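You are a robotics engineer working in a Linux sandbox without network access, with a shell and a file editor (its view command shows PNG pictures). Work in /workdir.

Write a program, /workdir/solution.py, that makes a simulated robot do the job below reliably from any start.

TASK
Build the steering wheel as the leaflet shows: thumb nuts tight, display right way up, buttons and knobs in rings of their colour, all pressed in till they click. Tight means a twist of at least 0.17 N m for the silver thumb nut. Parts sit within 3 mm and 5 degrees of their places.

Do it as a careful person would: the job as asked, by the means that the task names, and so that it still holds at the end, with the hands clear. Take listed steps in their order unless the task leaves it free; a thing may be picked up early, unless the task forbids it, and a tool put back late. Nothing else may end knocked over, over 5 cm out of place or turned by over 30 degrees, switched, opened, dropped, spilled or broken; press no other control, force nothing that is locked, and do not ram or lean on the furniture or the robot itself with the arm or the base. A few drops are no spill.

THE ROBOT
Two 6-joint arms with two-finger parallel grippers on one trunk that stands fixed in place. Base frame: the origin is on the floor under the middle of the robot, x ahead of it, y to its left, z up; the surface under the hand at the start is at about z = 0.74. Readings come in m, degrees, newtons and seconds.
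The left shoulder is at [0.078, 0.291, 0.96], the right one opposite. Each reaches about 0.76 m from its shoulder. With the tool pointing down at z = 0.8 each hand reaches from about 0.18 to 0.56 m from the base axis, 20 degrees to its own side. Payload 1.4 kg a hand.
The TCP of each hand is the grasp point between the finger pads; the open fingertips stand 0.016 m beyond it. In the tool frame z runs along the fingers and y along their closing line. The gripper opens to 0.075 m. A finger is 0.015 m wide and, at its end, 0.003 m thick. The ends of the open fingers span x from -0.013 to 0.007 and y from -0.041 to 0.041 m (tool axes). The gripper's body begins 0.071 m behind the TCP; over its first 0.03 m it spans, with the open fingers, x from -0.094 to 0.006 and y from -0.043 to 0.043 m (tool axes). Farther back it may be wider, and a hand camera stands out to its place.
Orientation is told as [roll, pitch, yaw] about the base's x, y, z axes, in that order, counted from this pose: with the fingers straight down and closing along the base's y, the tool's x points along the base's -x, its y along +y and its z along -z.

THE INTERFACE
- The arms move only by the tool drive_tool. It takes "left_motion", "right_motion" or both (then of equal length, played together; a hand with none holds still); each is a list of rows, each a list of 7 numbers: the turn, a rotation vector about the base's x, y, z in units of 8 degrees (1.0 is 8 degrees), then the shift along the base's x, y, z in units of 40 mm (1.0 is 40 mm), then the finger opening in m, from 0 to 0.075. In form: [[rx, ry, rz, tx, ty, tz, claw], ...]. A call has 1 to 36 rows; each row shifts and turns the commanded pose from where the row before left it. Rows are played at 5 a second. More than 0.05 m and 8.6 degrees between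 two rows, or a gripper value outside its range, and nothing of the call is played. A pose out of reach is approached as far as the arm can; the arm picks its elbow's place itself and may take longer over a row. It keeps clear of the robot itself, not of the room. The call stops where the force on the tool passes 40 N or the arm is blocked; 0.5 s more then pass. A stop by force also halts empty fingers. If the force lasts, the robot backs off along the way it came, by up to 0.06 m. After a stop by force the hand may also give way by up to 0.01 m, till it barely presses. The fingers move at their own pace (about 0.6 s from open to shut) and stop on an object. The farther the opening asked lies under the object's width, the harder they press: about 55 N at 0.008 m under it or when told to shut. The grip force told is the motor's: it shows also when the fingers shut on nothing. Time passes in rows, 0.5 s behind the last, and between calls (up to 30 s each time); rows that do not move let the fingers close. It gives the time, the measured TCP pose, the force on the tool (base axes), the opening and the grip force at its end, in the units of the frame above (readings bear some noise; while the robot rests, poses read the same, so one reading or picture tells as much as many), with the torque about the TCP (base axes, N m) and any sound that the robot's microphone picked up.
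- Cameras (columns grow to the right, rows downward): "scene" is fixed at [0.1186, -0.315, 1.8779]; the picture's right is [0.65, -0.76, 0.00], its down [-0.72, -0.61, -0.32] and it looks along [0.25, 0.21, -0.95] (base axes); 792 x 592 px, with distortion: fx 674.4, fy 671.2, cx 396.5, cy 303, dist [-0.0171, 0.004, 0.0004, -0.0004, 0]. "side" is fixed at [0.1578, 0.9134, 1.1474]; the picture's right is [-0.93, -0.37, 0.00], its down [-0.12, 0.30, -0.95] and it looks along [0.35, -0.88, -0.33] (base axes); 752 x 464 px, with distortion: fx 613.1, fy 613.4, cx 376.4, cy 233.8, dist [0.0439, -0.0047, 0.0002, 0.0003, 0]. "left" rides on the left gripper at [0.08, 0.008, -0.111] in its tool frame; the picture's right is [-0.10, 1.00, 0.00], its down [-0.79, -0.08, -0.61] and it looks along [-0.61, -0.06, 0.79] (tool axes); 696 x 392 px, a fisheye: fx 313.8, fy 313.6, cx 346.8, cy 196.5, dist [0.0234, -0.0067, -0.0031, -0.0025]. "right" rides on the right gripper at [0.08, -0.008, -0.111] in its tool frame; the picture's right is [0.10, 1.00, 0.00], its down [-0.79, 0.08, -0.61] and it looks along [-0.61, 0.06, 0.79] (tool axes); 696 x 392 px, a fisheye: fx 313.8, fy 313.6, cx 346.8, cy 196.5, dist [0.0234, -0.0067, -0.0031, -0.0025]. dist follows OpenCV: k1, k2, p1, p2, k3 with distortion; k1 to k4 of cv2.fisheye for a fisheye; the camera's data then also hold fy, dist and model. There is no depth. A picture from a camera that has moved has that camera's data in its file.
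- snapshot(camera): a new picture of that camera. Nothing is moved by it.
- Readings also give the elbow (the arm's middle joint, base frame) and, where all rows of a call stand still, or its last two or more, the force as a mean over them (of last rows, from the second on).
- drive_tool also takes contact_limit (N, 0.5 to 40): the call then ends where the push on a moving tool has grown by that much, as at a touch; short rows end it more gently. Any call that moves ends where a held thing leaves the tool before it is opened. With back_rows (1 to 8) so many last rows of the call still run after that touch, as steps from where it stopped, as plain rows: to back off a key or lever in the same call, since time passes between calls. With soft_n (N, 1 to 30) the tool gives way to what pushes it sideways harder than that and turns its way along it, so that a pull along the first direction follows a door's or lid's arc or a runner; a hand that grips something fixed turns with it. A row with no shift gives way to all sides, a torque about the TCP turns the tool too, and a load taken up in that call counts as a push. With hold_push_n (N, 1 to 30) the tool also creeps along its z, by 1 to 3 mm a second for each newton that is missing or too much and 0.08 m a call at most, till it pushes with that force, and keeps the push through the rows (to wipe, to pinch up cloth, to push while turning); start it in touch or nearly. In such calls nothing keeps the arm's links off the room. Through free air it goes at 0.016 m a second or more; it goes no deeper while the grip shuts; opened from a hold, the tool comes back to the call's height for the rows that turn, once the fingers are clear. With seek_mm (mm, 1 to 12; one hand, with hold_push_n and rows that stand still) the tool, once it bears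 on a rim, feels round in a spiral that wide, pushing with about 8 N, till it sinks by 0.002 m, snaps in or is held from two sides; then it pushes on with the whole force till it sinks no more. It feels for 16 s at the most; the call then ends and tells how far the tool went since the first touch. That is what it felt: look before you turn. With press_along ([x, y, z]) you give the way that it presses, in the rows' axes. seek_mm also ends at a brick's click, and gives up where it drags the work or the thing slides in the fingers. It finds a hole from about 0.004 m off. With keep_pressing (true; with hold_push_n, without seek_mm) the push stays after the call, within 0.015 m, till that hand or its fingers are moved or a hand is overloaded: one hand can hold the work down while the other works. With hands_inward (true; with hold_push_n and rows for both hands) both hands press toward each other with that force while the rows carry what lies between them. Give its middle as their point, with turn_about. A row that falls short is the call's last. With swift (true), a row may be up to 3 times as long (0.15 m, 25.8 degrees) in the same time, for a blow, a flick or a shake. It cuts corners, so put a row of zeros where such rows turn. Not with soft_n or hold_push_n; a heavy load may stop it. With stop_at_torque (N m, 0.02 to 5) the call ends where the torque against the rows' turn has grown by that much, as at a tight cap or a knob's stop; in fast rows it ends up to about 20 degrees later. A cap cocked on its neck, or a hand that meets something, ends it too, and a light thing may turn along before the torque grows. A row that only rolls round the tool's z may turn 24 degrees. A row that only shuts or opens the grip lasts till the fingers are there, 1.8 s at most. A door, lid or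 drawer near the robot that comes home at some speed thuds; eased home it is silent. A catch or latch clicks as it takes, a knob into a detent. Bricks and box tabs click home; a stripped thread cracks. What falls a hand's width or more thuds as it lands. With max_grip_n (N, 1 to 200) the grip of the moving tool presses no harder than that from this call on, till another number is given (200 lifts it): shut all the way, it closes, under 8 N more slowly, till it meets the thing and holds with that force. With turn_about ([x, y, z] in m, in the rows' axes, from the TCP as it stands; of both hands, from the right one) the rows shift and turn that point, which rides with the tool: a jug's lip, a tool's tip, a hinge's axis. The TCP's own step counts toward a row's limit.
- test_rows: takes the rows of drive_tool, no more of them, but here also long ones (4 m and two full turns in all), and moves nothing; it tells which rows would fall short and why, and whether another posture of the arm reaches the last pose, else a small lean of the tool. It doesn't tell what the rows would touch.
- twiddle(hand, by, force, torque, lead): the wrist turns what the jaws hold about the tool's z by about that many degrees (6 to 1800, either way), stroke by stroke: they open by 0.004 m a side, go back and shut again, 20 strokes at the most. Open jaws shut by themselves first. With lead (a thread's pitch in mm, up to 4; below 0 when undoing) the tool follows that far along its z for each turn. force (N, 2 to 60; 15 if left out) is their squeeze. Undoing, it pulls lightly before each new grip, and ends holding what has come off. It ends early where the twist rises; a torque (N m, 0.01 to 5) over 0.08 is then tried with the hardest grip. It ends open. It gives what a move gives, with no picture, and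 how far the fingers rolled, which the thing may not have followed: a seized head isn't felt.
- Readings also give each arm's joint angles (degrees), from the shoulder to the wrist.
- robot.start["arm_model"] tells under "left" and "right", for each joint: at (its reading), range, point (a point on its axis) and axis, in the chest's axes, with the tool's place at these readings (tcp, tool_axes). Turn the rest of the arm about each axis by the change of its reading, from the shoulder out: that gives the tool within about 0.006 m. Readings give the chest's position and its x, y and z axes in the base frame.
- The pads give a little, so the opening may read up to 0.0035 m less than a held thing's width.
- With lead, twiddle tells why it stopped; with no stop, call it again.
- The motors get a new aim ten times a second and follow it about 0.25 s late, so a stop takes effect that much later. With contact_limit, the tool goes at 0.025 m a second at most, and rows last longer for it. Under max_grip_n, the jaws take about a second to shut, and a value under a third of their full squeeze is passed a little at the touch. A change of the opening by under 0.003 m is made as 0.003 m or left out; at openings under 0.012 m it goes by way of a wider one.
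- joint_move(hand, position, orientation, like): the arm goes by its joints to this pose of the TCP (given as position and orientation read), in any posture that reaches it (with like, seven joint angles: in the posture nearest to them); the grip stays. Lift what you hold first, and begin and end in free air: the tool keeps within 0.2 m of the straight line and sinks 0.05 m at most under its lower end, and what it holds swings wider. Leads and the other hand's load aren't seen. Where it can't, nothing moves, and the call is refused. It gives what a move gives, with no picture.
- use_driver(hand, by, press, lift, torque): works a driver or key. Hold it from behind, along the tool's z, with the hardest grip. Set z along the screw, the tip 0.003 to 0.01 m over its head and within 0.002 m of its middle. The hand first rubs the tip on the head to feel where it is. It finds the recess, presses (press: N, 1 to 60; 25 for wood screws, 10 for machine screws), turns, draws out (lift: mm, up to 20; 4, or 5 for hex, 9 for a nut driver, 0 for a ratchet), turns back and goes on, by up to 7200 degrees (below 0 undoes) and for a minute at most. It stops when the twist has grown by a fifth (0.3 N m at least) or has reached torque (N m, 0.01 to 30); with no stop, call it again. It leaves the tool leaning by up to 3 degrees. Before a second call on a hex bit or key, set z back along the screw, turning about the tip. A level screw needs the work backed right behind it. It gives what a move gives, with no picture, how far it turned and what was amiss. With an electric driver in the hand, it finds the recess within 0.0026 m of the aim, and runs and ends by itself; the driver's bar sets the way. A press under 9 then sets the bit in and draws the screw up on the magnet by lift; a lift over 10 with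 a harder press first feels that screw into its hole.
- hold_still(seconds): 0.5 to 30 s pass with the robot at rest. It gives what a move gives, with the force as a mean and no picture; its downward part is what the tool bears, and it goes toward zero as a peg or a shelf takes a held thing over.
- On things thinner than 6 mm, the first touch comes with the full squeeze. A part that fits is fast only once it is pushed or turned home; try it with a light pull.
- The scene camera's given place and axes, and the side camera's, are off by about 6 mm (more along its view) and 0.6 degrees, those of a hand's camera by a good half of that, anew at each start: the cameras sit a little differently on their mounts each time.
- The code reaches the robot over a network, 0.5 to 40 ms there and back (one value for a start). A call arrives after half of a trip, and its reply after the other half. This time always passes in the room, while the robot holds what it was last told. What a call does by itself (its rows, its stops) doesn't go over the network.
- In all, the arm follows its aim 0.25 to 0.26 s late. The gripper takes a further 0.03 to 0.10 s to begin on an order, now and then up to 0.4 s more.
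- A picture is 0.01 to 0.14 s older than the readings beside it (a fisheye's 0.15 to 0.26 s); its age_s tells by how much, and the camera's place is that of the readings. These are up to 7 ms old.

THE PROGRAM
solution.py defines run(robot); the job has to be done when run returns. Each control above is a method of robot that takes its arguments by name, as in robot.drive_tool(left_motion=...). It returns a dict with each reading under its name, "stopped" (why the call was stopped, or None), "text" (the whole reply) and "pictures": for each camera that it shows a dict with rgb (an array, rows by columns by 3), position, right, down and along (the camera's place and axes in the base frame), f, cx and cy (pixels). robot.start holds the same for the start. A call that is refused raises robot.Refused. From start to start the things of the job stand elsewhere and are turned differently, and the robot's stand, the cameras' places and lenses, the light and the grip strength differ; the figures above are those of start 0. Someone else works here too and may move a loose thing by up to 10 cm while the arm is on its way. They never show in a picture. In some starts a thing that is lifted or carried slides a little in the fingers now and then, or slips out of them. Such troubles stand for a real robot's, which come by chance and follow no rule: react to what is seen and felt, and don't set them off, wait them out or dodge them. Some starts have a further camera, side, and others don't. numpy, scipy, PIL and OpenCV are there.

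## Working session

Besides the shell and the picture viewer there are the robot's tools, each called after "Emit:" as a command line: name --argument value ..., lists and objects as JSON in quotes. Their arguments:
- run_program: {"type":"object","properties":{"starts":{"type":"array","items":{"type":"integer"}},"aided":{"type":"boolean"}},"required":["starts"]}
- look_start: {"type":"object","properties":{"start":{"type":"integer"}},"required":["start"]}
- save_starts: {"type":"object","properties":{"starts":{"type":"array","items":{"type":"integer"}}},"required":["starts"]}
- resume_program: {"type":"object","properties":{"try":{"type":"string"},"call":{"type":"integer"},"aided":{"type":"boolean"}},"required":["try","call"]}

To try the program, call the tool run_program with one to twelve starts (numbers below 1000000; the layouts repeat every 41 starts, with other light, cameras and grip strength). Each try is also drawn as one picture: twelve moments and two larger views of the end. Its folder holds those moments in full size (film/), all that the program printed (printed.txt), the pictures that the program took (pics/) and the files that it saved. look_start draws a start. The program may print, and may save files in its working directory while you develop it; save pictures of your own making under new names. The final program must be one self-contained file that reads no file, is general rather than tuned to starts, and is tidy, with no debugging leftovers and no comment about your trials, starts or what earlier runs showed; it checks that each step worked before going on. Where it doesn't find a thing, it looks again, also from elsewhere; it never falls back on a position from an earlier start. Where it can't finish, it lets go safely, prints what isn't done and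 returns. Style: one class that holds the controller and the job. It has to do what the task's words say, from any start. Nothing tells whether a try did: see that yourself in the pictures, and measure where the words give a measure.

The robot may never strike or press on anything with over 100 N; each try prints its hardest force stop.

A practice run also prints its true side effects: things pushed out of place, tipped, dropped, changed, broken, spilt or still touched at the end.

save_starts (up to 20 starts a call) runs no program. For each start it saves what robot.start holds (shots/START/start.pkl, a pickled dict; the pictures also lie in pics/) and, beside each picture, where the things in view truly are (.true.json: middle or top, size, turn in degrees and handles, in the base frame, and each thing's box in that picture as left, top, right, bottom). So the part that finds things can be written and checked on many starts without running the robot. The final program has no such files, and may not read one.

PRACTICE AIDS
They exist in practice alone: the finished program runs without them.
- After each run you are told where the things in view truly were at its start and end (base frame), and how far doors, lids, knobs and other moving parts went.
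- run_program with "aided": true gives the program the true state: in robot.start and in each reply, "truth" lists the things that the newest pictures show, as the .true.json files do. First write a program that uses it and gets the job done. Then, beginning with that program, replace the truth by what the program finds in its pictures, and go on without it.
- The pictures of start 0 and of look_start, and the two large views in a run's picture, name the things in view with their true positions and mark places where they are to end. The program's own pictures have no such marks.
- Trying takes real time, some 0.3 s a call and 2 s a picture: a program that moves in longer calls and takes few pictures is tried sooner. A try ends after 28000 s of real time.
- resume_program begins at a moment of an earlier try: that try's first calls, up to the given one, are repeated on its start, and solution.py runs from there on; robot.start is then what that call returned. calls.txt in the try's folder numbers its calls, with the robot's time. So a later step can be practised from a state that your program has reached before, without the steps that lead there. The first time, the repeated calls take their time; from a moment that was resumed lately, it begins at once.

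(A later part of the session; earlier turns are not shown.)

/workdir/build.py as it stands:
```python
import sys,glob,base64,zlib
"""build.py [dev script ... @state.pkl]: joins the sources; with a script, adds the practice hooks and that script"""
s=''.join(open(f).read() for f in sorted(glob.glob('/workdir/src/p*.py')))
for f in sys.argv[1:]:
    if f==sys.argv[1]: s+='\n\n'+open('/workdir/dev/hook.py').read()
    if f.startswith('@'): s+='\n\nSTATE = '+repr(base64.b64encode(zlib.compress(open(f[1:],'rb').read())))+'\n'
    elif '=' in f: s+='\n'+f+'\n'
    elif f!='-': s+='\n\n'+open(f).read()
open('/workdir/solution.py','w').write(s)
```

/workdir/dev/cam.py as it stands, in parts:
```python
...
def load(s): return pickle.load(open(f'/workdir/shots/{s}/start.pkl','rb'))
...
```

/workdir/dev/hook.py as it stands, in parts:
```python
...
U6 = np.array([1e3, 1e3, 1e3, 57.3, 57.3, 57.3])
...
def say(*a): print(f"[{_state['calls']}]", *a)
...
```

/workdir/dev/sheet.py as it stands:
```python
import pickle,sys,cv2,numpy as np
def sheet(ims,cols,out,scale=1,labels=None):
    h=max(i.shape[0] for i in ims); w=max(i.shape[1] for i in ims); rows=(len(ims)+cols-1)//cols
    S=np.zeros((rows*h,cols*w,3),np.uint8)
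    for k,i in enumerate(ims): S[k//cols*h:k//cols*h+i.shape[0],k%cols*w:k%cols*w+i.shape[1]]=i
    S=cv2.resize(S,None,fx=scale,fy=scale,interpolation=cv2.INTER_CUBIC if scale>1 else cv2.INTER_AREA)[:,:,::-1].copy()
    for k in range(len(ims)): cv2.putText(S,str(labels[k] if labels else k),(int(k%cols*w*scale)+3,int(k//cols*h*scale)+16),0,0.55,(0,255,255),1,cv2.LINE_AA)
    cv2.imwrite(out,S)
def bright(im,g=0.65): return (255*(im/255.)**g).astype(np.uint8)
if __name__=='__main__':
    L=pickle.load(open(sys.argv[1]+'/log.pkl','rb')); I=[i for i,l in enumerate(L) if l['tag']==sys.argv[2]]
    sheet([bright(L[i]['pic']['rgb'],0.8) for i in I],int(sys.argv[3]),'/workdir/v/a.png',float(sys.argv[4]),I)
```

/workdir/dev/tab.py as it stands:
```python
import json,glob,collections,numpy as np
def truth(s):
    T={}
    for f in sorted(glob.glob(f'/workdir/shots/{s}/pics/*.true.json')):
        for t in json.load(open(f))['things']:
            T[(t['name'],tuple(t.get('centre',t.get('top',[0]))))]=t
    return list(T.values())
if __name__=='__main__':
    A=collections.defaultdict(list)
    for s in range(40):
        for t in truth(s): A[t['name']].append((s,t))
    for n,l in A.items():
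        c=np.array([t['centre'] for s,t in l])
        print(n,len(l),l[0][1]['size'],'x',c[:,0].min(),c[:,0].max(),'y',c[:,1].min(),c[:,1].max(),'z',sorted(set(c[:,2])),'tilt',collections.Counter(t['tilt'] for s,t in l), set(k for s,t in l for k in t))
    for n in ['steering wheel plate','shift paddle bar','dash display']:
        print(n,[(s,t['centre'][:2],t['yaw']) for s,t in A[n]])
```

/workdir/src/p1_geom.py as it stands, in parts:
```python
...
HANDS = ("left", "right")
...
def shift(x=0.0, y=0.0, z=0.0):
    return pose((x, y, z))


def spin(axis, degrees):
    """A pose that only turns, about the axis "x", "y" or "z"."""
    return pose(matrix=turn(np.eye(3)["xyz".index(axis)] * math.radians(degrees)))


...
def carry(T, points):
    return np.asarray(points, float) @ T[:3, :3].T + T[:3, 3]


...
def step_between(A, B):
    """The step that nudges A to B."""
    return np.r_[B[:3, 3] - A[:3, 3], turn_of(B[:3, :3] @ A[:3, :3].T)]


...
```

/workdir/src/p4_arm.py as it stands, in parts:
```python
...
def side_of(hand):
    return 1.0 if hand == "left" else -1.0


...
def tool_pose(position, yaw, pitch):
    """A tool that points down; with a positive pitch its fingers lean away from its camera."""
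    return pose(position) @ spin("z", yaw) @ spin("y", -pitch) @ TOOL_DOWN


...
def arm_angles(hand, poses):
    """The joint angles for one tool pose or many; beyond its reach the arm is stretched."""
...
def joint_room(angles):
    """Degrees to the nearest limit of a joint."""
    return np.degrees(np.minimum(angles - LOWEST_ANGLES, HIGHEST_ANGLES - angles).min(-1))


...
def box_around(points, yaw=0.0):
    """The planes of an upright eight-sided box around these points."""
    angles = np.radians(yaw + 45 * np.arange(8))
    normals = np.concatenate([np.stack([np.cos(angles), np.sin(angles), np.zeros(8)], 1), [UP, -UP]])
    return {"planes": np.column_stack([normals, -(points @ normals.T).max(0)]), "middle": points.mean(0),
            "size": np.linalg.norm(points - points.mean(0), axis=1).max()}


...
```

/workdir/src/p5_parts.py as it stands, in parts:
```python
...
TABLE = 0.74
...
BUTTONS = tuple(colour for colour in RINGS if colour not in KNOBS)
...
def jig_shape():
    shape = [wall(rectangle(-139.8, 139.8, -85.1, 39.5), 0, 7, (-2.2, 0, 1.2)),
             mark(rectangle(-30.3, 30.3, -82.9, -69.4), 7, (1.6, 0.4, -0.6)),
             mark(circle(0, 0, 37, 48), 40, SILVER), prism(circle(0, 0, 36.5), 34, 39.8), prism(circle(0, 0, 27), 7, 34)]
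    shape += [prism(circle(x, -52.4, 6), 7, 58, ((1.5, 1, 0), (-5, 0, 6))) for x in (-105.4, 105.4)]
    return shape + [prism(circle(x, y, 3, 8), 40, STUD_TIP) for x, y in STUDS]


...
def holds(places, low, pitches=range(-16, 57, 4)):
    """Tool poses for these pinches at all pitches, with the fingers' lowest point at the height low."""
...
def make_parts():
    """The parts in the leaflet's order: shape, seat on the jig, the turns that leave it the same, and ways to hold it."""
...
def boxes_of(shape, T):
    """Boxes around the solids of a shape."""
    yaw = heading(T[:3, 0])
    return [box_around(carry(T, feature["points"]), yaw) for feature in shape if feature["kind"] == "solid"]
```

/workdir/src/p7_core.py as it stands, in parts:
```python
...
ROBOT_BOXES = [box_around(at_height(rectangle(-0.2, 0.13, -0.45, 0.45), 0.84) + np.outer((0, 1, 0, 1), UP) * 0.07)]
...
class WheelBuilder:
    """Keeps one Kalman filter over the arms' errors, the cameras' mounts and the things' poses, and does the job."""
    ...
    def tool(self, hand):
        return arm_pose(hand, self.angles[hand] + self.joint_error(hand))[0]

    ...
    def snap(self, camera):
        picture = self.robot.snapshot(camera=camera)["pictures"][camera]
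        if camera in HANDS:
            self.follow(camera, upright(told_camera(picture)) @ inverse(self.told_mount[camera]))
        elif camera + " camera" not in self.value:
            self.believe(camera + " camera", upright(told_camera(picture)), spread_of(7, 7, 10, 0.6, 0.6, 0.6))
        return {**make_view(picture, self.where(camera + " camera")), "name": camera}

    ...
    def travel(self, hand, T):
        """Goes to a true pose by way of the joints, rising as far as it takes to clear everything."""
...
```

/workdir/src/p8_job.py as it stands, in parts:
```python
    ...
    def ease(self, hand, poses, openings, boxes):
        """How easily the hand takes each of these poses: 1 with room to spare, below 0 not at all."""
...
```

```bash
cd /workdir; grep -v "see r wheel plate ok\|slow miss" runs/016_start0/printed.txt | cut -c1-170 | head -90
```

```text
[198] ==== blue button right 1.2632126596440456 [   1.3   -1.3   18.6 -225.    12.     0. ]
[200]   see r blue button ok 0.88 n101 [-1.7  3.1 -0.7 -0.1 -0.  -0.2] sd [7.  7.1 2.9 0.7 0.6 3.1]
[202]   see r blue button ok 0.87 n126 [-1.2 -0.7  0.2 -0.   0.  -0.4] sd [1.7 1.8 1.6 0.6 0.5 2.7]
[205] width 0.0171 0.018000000000000002 54.9 [-1.1 -1.8  4.4]
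[207]   see r blue button ok 0.96 n90 [-1.3 -1.6  0.7  1.3 -0.9 -0.1] sd [1.8 1.8 1.5 2.  2.  2. ]
[209]   see r blue button ok 0.67 n91 [-0.5 -0.3  0.5 -0.1  0.3  0.3] sd [0.5 0.4 0.7 0.8 0.9 1.9]
[209] off [-1.9 -2.3 51.8 -0.9  0.2 -0.3] true [ 521.  -109.   853.5 -105.     2. ]
[211]   see r blue button ok 0.68 n92 [-0.2 -0.1  0.4  0.1 -0.4  0.1] sd [0.5 0.3 0.6 0.8 0.8 1.9]
[211] off [ 0.1 -0.5 28.9 -0.5 -0.1 -0. ] true [ 524.  -107.   831.5 -105.     2. ]
[213]   see r blue button ok 0.66 n92 [-0.  -0.1  0.1 -0.  -0.1  0.2] sd [0.4 0.3 0.6 0.7 0.8 1.8]
[213] off [ 2.   0.3 25.4 -0.4 -0.6  0.2] true [ 525.  -107.   827.5 -105.     1. ]
[215]   reply drive_tool stopped in row 9 (right hand): TOUCH 
[216]   see r blue button NO 0.36 n61 [ 0.  -0.1  0.   0.   0.1  0. ] sd [0.4 0.3 0.5 0.7 0.8 1.8]
[216] off [ 0.5  0.2  0.9  0.1 -0.1  0.1] true [ 524.  -107.   803.5 -105.     1. ]
[217]   reply drive_tool  {'the right tool went since the first touch': [0.0004, 0.0001, -0.0002]}
[217] seek [-1.5 -0.4  8.5]
[217] took 17.400000000000034
[218]   see r blue button NO 0.44 n60 [ 0.   0.1 -0.2 -0.2  0.2  0.1] sd [0.5 0.3 0.6 0.8 0.9 1.8]
[218] off [ 0.4  0.1  0.5 -0.3  1.7 -0.8] true [ 524.  -107.   802.5 -106.     3. ]
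[219]   reply drive_tool  {'heard': 'snap'}
[219] push 20 [-1.9  0.  16.3] [0.0, -0.35, 0.03] 1.8999999999999773 [-0.7 -0.4 -2.5 -0.2  1.7 -0.7]
[220] push 30 [-3.9 -0.1 26.2] [-0.12, -0.31, -0.01] 1.6999999999999886 [-2.2 -1.2 -5.9 -0.3  1.9 -0.6]
[221]   see r blue button ok 0.58 n33 [ 0.   0.1  0.1 -0.1  0.2  0. ] sd [0.6 0.4 0.7 0.9 1.  1.8]
[221] off [ 0.2  0.2 -0.6 -0.2  1.5 -0.5] true [ 523.  -107.   802.5 -106.     1. ]
[225]   see r blue button ok 0.66 n118 [-0.3 -0.2  0.9  0.   0.  -0.1] sd [0.9 0.9 3.  0.3 0.3 1.2]
[225] placed [-0.3 -0.2  0.9  0.   0.  -0.1] [ 523.  -107.   802.5 -106.     0. ]
[226] CHECKPOINT
[226] ==== purple knob right 1.2701805787392912 [-0.5 -1.8 19.1 75.  12.   0. ]
[228]   see r purple knob ok 1.00 n112 [-8.5 -2.5 -0.  -0.1  0.2 -1.2] sd [7.  6.7 3.  0.5 0.7 3.1]
[230]   see r purple knob ok 1.00 n119 [-2.4 -1.1  0.3 -0.1  0.1 -0.7] sd [1.9 1.5 1.6 0.5 0.6 2.4]
[233] width 0.0207 0.022 55.2 [-0.8  0.4  1.9]
[235]   see r purple knob ok 0.94 n75 [-0.8 -0.4 -0.3  0.6 -0.4 -0.5] sd [1.6 2.  1.5 2.  2.  2. ]
[237]   see r purple knob ok 0.86 n75 [-0.1 -0.4  0.1  0.3 -0.6 -0.1] sd [0.5 0.5 0.6 1.7 1.7 1.9]
[237] off [-1.2 -7.  48.6 -0.7 -0.8 -1. ] true [453.    4.1 848.  -25.    2. ]
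[239]   see r purple knob ok 0.76 n78 [-0.3 -0.2  0.4  0.6 -0.3 -0.4] sd [0.5 0.5 0.5 1.6 1.7 1.8]
[239] off [ 2.5 -3.4 26.3 -0.  -0.8 -0.9] true [455.    7.1 824.  -24.    2. ]
[241]   see r purple knob ok 0.72 n78 [-0.1 -0.2  0.2  0.1 -0.4 -0.6] sd [0.4 0.4 0.5 1.5 1.6 1.7]
[241] off [ 2.3 -1.2 18.5  0.1 -0.7 -1. ] true [455.   10.1 817.  -24.    2. ]
[243]   reply drive_tool stopped in row 4 (right hand): TOUCH 
[244]   see r purple knob ok 0.70 n77 [ 0.3  0.2 -0.1 -0.3 -0.   0.1] sd [0.4 0.4 0.5 1.5 1.5 1.6]
[244] off [-1.2 -1.2  6.  -0.6  0.3  0. ] true [452.   10.1 808.  -23.    2. ]
[245]   reply drive_tool stopped in row 2 (right hand): it sank and bears again, or is held from two sides; the commanded pose is now the measured one {'the right tool we
[245] seek [-0.5 -1.6  8. ]
[245] took 11.199999999999989
[246]   see r purple knob ok 0.64 n76 [ 0.1  0.1  0.2  0.3 -0.3 -0.2] sd [0.4 0.4 0.5 1.5 1.5 1.6]
[246] off [-1.3 -1.7  2.7 -0.6  0.6  0.1] true [451.   9. 802. -22.   0.]
[247] push 20 [-0.6 -0.3 14.8] [0.03, 0.11, -0.03] 1.8000000000000114 [-2.8 -2.1  0.  -0.4  0.5 -0. ]
[248] push 30 [-1.3 -1.1 26.6] [0.03, 0.09, -0.08] 1.6999999999999886 [-4.4 -3.7 -3.9 -0.6  0.8 -0. ]
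[249]   see r purple knob ok 0.81 n39 [ 0.  -0.1 -0.2  0.2  0.1  0. ] sd [0.4 0.4 0.5 1.4 1.5 1.6]
[249] off [-1.3 -1.6  2.4  0.   0.2  0. ] true [451.   9. 802. -22.   0.]
[253]   see r purple knob ok 0.57 n123 [-1.  -0.9  2.3  0.   0.1 -0.1] sd [0.8 0.8 3.  0.3 0.3 1.2]
[253] placed [-0.8 -0.8  2.3  0.   0.1 -0.2] [451.   9. 802. -22.   0.]
[254] CHECKPOINT
[254] ==== gold knob right 1.2778648727666844 [ -1.8   0.5  19.1 -15.   12.    0. ]
[256]   see r gold knob ok 0.98 n110 [-6.7 -2.8  1.7 -0.2 -0.1 -0.9] sd [6.8 6.9 3.6 0.5 0.7 3. ]
[258]   see r gold knob ok 0.94 n128 [-3.2 -1.8  0.3 -0.1  0.2 -0.5] sd [1.9 2.1 2.1 0.5 0.6 2.4]
[261] width 0.0202 0.022 54.5 [-0.8  0.7  1.1]
[263]   see r gold knob ok 0.97 n104 [-1.7  1.  -1.3 -0.5 -0.3 -0.4] sd [1.6 2.  1.5 2.  2.  2. ]
[265]   see r gold knob ok 0.87 n110 [-0.6 -0.3  0.7  0.8  0.  -0.6] sd [0.5 0.4 0.6 1.4 1.6 1.8]
[265] off [-0.9 -4.8 45.2  1.3  0.5 -0.9] true [ 452. -103.  845.   50.    1.]
[267]   see r gold knob ok 0.85 n113 [-0.4 -0.2  0.5 -0.2  0.4 -0.5] sd [0.4 0.3 0.5 1.2 1.4 1.7]
[267] off [-0.   1.1 32.2  0.5  0.3 -0.6] true [453. -96. 831.  50.   1.]
[269]   see r gold knob ok 0.75 n116 [-0.3 -0.2  0.3  0.1 -0.3 -0.3] sd [0.4 0.3 0.5 1.1 1.3 1.6]
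[269] off [-0.4  0.1 17.1  0.2 -0.  -0.9] true [453. -97. 816.  51.   1.]
[271]   reply drive_tool stopped in row 4 (right hand): TOUCH 
[272]   see r gold knob ok 0.85 n119 [-0.2 -0.2  0.4  0.2 -0.1 -0.2] sd [0.4 0.3 0.5 1.  1.2 1.5]
[272] off [ 0.8  0.2 11.5  0.1 -0.3 -0.4] true [455. -97. 810.  51.   1.]
[273]   reply drive_tool  {'the right tool went since the first touch': [0.0003, -0.0002, 0.0]}
[273] seek [-1.1 -0.2  8.5]
[273] took 17.40000000000009
[274]   see r gold knob ok 0.83 n120 [-0.1 -0.1  0.2 -0.  -0.  -0.1] sd [0.4 0.3 0.5 1.  1.2 1.5]
[274] off [ 0.9  0.3 11.5  0.7 -0.1 -0.3] true [455. -97. 810.  52.   1.]
[275] push 20 [-1.6 -0.4 17.6] [0.05, 0.09, 0.02] 1.7999999999999545 [-0.3  0.2  9.4  0.7 -0.2 -0.2]
[276] push 30 [-3.  -1.2 27.2] [0.0, 0.06, -0.01] 1.7999999999999545 [-2.2 -1.5  5.8  0.4  0.1 -0.2]
[277]   see r gold knob ok 0.85 n120 [-0.1  0.   0.1  0.1  0.2 -0.1] sd [0.4 0.3 0.5 1.  1.1 1.4]
[277] off [ 1.4 -0.1 11.1  0.9 -0.5 -0.4] true [455. -97. 810.  53.   0.]
[281]   see r gold knob ok 0.69 n130 [-2.5 -1.4  5.2  0.  -0.  -0.6] sd [0.8 0.8 3.  0.3 0.3 1.2]
[281] placed [-2.1 -1.1  5.1  0.  -0.  -0.6] [451. -99. 803.  45.   0.]
[282] CHECKPOINT
[282] ==== display right 0.48633600762419993 [  40.2   -2.7   19.1 -198.    20.     0. ]
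[284]   see r display ok 0.96 n241 [-5.5 -2.6 -3.5 -1.9 -0.6 -0.1] sd [6.9 7.  3.5 0.5 0.7 3. ]
[286]   see r display ok 0.95 n255 [ 0.8  1.5 -0.2  0.2 -0.4  0.1] sd [1.8 1.9 1.7 0.3 0.5 0.3]
[289] width 0.0465 0.044570374018339215 54.6 [-0.1 -0.9  3.3]
[291]   see r display ok 0.94 n226 [ 2.8  1.  -0.3  0.3  0.4 -3.1] sd [2.  1.6 1.5 2.  2.  2. ]
[293]   see r display ok 0.81 n225 [ 0.  -0.3  0.1 -0.1 -0.  -0.2] sd [0.3 0.5 0.4 0.5 0.5 0.4]
[293] off [ 0.8 -1.4 40.9 -0.9 -0.1  0.7] true [551.1 -48.  842.  -89.    1. ]
[295]   see r display ok 0.77 n225 [-0.1 -0.3  0.2  0.1  0.3 -0.1] sd [0.3 0.5 0.4 0.5 0.5 0.3]
[295] off [-0.6 -2.5 22.5 -1.1  0.7  0.1] true [550.1 -49.  825.  -90.    1. ]
[297]   see r display ok 0.75 n225 [-0.1 -0.2  0.1  0.   0.2 -0. ] sd [0.2 0.5 0.4 0.5 0.5 0.3]
[297] off [ 0.7 -1.9 18.1 -0.6  0.2 -0.4] true [551. -48. 820. -90.   0.]
```

```bash
cd /workdir && grep -n "heard" runs/016_start0/printed.txt | cut -c1-400; cd runs/016_start0; python -c "
import sys; sys.path.insert(0,'/workdir/dev')
from sheet import *
import glob
F=['o%04d.jpg'%i for i in (213,216,230,235,241,253,258,263,272,281,297,309)]
sheet([cv2.imread(f)[160:520,480:900,::-1] for f in F],4,'/workdir/v/a.png',.95,F)"
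```

```text
34:[219]   reply drive_tool  {'heard': 'snap'}
72:[245]   reply drive_tool stopped in row 2 (right hand): it sank and bears again, or is held from two sides; the commanded pose is now the measured one {'the right tool went since the first touch': [0.0004, -0.0004, -0.0011], 'heard': 'snap'}
```

View /workdir/v/a.png

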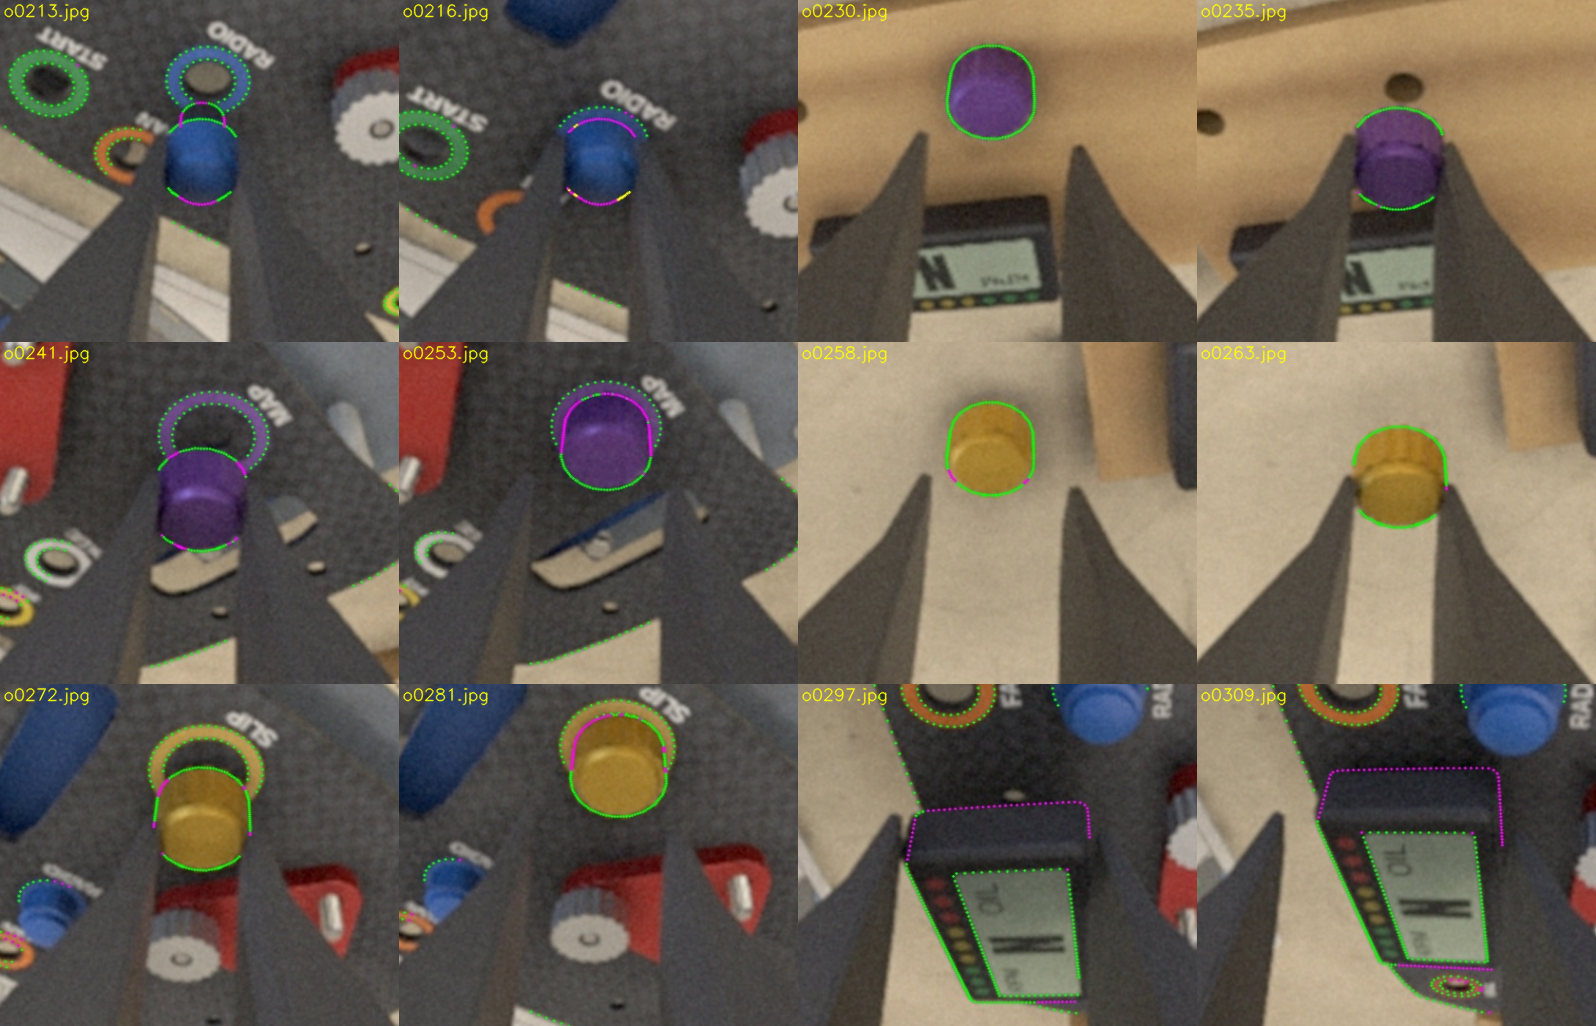

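```bash
cd /workdir/dev && cat > t1.py <<'E'
from tab import *
A=collections.defaultdict(collections.Counter)
for s in range(41):
    for t in truth(s):
        n=t['name'].split(' ',1)[1] if 'button' in t['name'] or 'knob' in t['name'] else t['name']
        A[n][(round((t['centre'][2]-.74)*1e3),t['tilt'])]+=1
for n,c in A.items(): print(n,dict(c))
E
python t1.py; cat > t2.py <<'E'
from core import *
parts=make_parts(); P={p['name']:p for p in parts}
class B(WheelBuilder):
    def __init__(s): s.value={h+k:np.zeros(6) for h in HANDS for k in (' offset',' play')}
b=B()
for hub in ((.44,-.15),(.44,.05),(.49,-.05),(.59,.05),(.59,-.05),(.59,-.15)):
    J=shift(*hub,TABLE)@spin('z',-90); boxes=list(ROBOT_BOXES)+boxes_of(jig_shape(),J)
    for p in parts[:7]: boxes+=boxes_of(p['shape'],J@p['seat'])
    boxes.append(box_around(carry(J,np.array([(x,y,z) for x in (-.14,.14) for y in (-.215,-.185) for z in (0,.032)])),-90))
    print('hub',hub)
    for c in BUTTONS:
        p=P[c+' button']; out=[]
        for h in HANDS:
            o=[]
            for pitch in (30,40,50,55,60,65,70,75):
                H=holds([((0,0),y,18,0) for y in range(0,360,10)],2,[pitch])['poses']
                e=b.ease(h,J@p['seat']@H,.026,boxes); o.append(int((e>.3).sum()))
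            out.append(o)
        print('  ',c.ljust(7),out)
E
python t2.py
```

```text
shift paddle bar {(24, 0): 41}
wheel spacer {(7, 0): 41}
steering wheel plate {(24, 0): 41}
clamp plate {(4, 0): 41}
silver thumb nut {(6, 0): 122, (7, 0): 1}
push button {(9, 73): 40, (9, 90): 168, (18, 0): 38}
rotary knob {(15, 0): 41, (11, 0): 41}
dash display {(16, 0): 30, (12, 0): 11}
hub (0.44, -0.15)
   red     [[11, 13, 14, 14, 15, 11, 13, 0], [17, 17, 17, 12, 9, 4, 6, 0]]
   yellow  [[6, 11, 13, 13, 13, 7, 7, 0], [18, 18, 16, 16, 10, 2, 2, 0]]
   white   [[10, 13, 14, 14, 14, 11, 12, 0], [20, 18, 18, 17, 10, 5, 6, 0]]
   green   [[0, 0, 0, 0, 1, 0, 0, 0], [20, 19, 18, 13, 12, 8, 10, 0]]
   orange  [[0, 0, 3, 6, 2, 0, 0, 0], [20, 19, 17, 17, 13, 6, 5, 0]]
   blue    [[0, 0, 7, 9, 4, 0, 1, 0], [20, 19, 18, 17, 14, 7, 5, 0]]
hub (0.44, 0.05)
   red     [[19, 19, 17, 14, 14, 10, 11, 0], [0, 6, 10, 5, 5, 1, 3, 0]]
   yellow  [[18, 18, 17, 17, 14, 7, 7, 0], [0, 9, 11, 12, 6, 0, 0, 0]]
   white   [[20, 18, 18, 18, 15, 10, 11, 0], [8, 12, 12, 14, 7, 2, 3, 0]]
   green   [[11, 13, 14, 9, 8, 3, 6, 0], [17, 17, 17, 15, 14, 10, 12, 0]]
   orange  [[13, 14, 14, 14, 8, 0, 0, 0], [15, 15, 16, 15, 14, 7, 7, 0]]
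   blue    [[16, 16, 16, 16, 9, 4, 5, 0], [18, 16, 16, 16, 16, 11, 12, 0]]
hub (0.49, -0.05)
   red     [[13, 14, 15, 14, 14, 10, 12, 0], [4, 10, 12, 7, 6, 3, 5, 0]]
   yellow  [[9, 13, 13, 13, 13, 6, 7, 0], [6, 11, 12, 13, 7, 0, 0, 0]]
   white   [[13, 15, 15, 15, 15, 10, 11, 0], [12, 14, 14, 14, 8, 3, 4, 0]]
   green   [[0, 0, 6, 3, 4, 0, 3, 0], [17, 16, 16, 13, 13, 9, 11, 0]]
   orange  [[0, 0, 7, 9, 5, 0, 0, 0], [15, 15, 15, 15, 13, 6, 6, 0]]
   blue    [[0, 7, 11, 11, 6, 1, 3, 0], [17, 17, 17, 16, 15, 10, 10, 0]]
hub (0.59, 0.05)
   red     [[0, 8, 12, 11, 11, 7, 9, 0], [0, 0, 0, 0, 0, 0, 0, 0]]
   yellow  [[0, 6, 10, 11, 11, 4, 4, 0], [0, 0, 0, 0, 0, 0, 0, 0]]
   white   [[5, 11, 12, 13, 13, 8, 9, 0], [0, 0, 0, 4, 4, 0, 1, 0]]
   green   [[0, 0, 3, 3, 4, 1, 3, 0], [0, 4, 9, 10, 10, 7, 10, 0]]
   orange  [[0, 0, 4, 7, 5, 0, 0, 0], [0, 0, 6, 8, 10, 4, 4, 0]]
   blue    [[0, 3, 9, 9, 7, 2, 3, 0], [0, 6, 9, 10, 11, 8, 9, 0]]
hub (0.59, -0.05)
   red     [[0, 4, 9, 10, 10, 7, 10, 0], [0, 0, 3, 3, 4, 1, 3, 0]]
   yellow  [[0, 0, 6, 8, 10, 4, 4, 0], [0, 0, 4, 7, 5, 0, 0, 0]]
   white   [[0, 6, 9, 10, 11, 8, 9, 0], [0, 3, 9, 9, 7, 2, 3, 0]]
   green   [[0, 0, 0, 0, 0, 0, 0, 0], [0, 8, 12, 11, 11, 7, 9, 0]]
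   orange  [[0, 0, 0, 0, 0, 0, 0, 0], [0, 6, 10, 11, 11, 4, 4, 0]]
   blue    [[0, 0, 0, 4, 4, 0, 1, 0], [5, 11, 12, 13, 13, 8, 9, 0]]
hub (0.59, -0.15)
   red     [[0, 0, 1, 5, 7, 7, 9, 0], [0, 4, 9, 6, 7, 3, 5, 0]]
   yellow  [[0, 0, 0, 0, 4, 3, 3, 0], [0, 5, 9, 11, 7, 0, 1, 0]]
   white   [[0, 0, 2, 6, 8, 7, 9, 0], [3, 9, 11, 13, 9, 4, 5, 0]]
   green   [[0, 0, 0, 0, 0, 0, 0, 0], [6, 10, 12, 10, 11, 7, 9, 0]]
   orange  [[0, 0, 0, 0, 0, 0, 0, 0], [0, 9, 11, 12, 11, 4, 4, 0]]
   blue    [[0, 0, 0, 0, 0, 0, 0, 0], [10, 13, 13, 14, 12, 7, 9, 0]]
```

```bash
cd /workdir/dev && cat > t1.py <<'E'
from tab import *
from cam import *
P=np.array([np.r_[load(s)['pictures']['scene']['position'],load(s)['pictures']['scene']['f'],load(s)['pictures']['scene']['rgb'].shape[:2]] for s in range(45)])
print(P.min(0),P.max(0)); print(np.round(P[:12],2))
A=collections.defaultdict(list)
for s in range(41):
    for t in truth(s):
        n=t['name'].split(' ',1)[1] if 'button' in t['name'] or 'knob' in t['name'] else t['name']
        A[n].append(t['centre'][:2])
for n,c in A.items(): print(n,np.min(c,0),np.max(c,0))
E
python t1.py; cd /workdir; cat > dev/e7.py <<'E'
def run(robot):
    b = WheelBuilder(robot)
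    def go(h, x, y, z, yaw, pitch):
        s = side_of(h); T = tool_pose((x, y * s, z), yaw * s, pitch); b.travel(h, T); say(h, joint_room(arm_angles(h, T)), np.degrees(arm_angles(h, T)), step_between(T, b.tool(h)) * U6)
    for h in HANDS: b.snap(h)
    for h in HANDS: go(h, .15, .54, 1., 70, 0)
    b.snap('scene')
    for h in HANDS:
        for p in ((.33, .46, .98, 0, -10), (.50, .33, .97, 0, 0), (.46, .05, .96, -15, 5), (.25, .10, .98, -20, -20)):
            go(h, *p); b.snap(h)
        go(h, .15, .54, 1., 70, 0)
E
python build.py dev/aid.py dev/e7.py
```

```text
[-9.6000e-02 -1.2953e+00  1.4769e+00  5.9900e+02  5.9200e+02  7.9200e+02] [8.2650e-01 2.5340e-01 2.3242e+00 7.9410e+02 5.9200e+02 7.9200e+02]
[[ 1.200e-01 -3.200e-01  1.880e+00  6.744e+02  5.920e+02  7.920e+02]
 [ 2.400e-01 -5.000e-02  1.990e+00  7.213e+02  5.920e+02  7.920e+02]
 [ 8.000e-02  1.300e-01  2.190e+00  7.941e+02  5.920e+02  7.920e+02]
 [ 2.000e-02 -1.300e+00  1.610e+00  7.941e+02  5.920e+02  7.920e+02]
 [ 2.800e-01 -8.400e-01  1.570e+00  6.505e+02  5.920e+02  7.920e+02]
 [ 1.500e-01 -1.200e-01  1.950e+00  7.102e+02  5.920e+02  7.920e+02]
 [ 3.000e-02  5.000e-02  1.960e+00  7.347e+02  5.920e+02  7.920e+02]
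 [ 2.200e-01 -1.700e-01  1.900e+00  6.759e+02  5.920e+02  7.920e+02]
 [ 1.700e-01 -2.000e-02  1.920e+00  6.195e+02  5.920e+02  7.920e+02]
 [ 7.900e-01 -1.000e-01  2.230e+00  7.941e+02  5.920e+02  7.920e+02]
 [ 1.800e-01  6.000e-02  1.950e+00  6.656e+02  5.920e+02  7.920e+02]
 [ 9.000e-02 -2.000e-01  1.920e+00  7.527e+02  5.920e+02  7.920e+02]]
shift paddle bar [ 0.218 -0.164] [0.543 0.406]
wheel spacer [ 0.187 -0.6  ] [ 0.708 -0.007]
steering wheel plate [ 0.46 -0.26] [0.681 0.396]
clamp plate [ 0.116 -0.655] [ 0.745 -0.151]
silver thumb nut [ 0.277 -0.416] [0.489 0.186]
push button [ 0.183 -0.4  ] [0.506 0.245]
rotary knob [ 0.05  -0.751] [ 0.742 -0.263]
dash display [ 0.246 -0.695] [ 0.754 -0.235]
```

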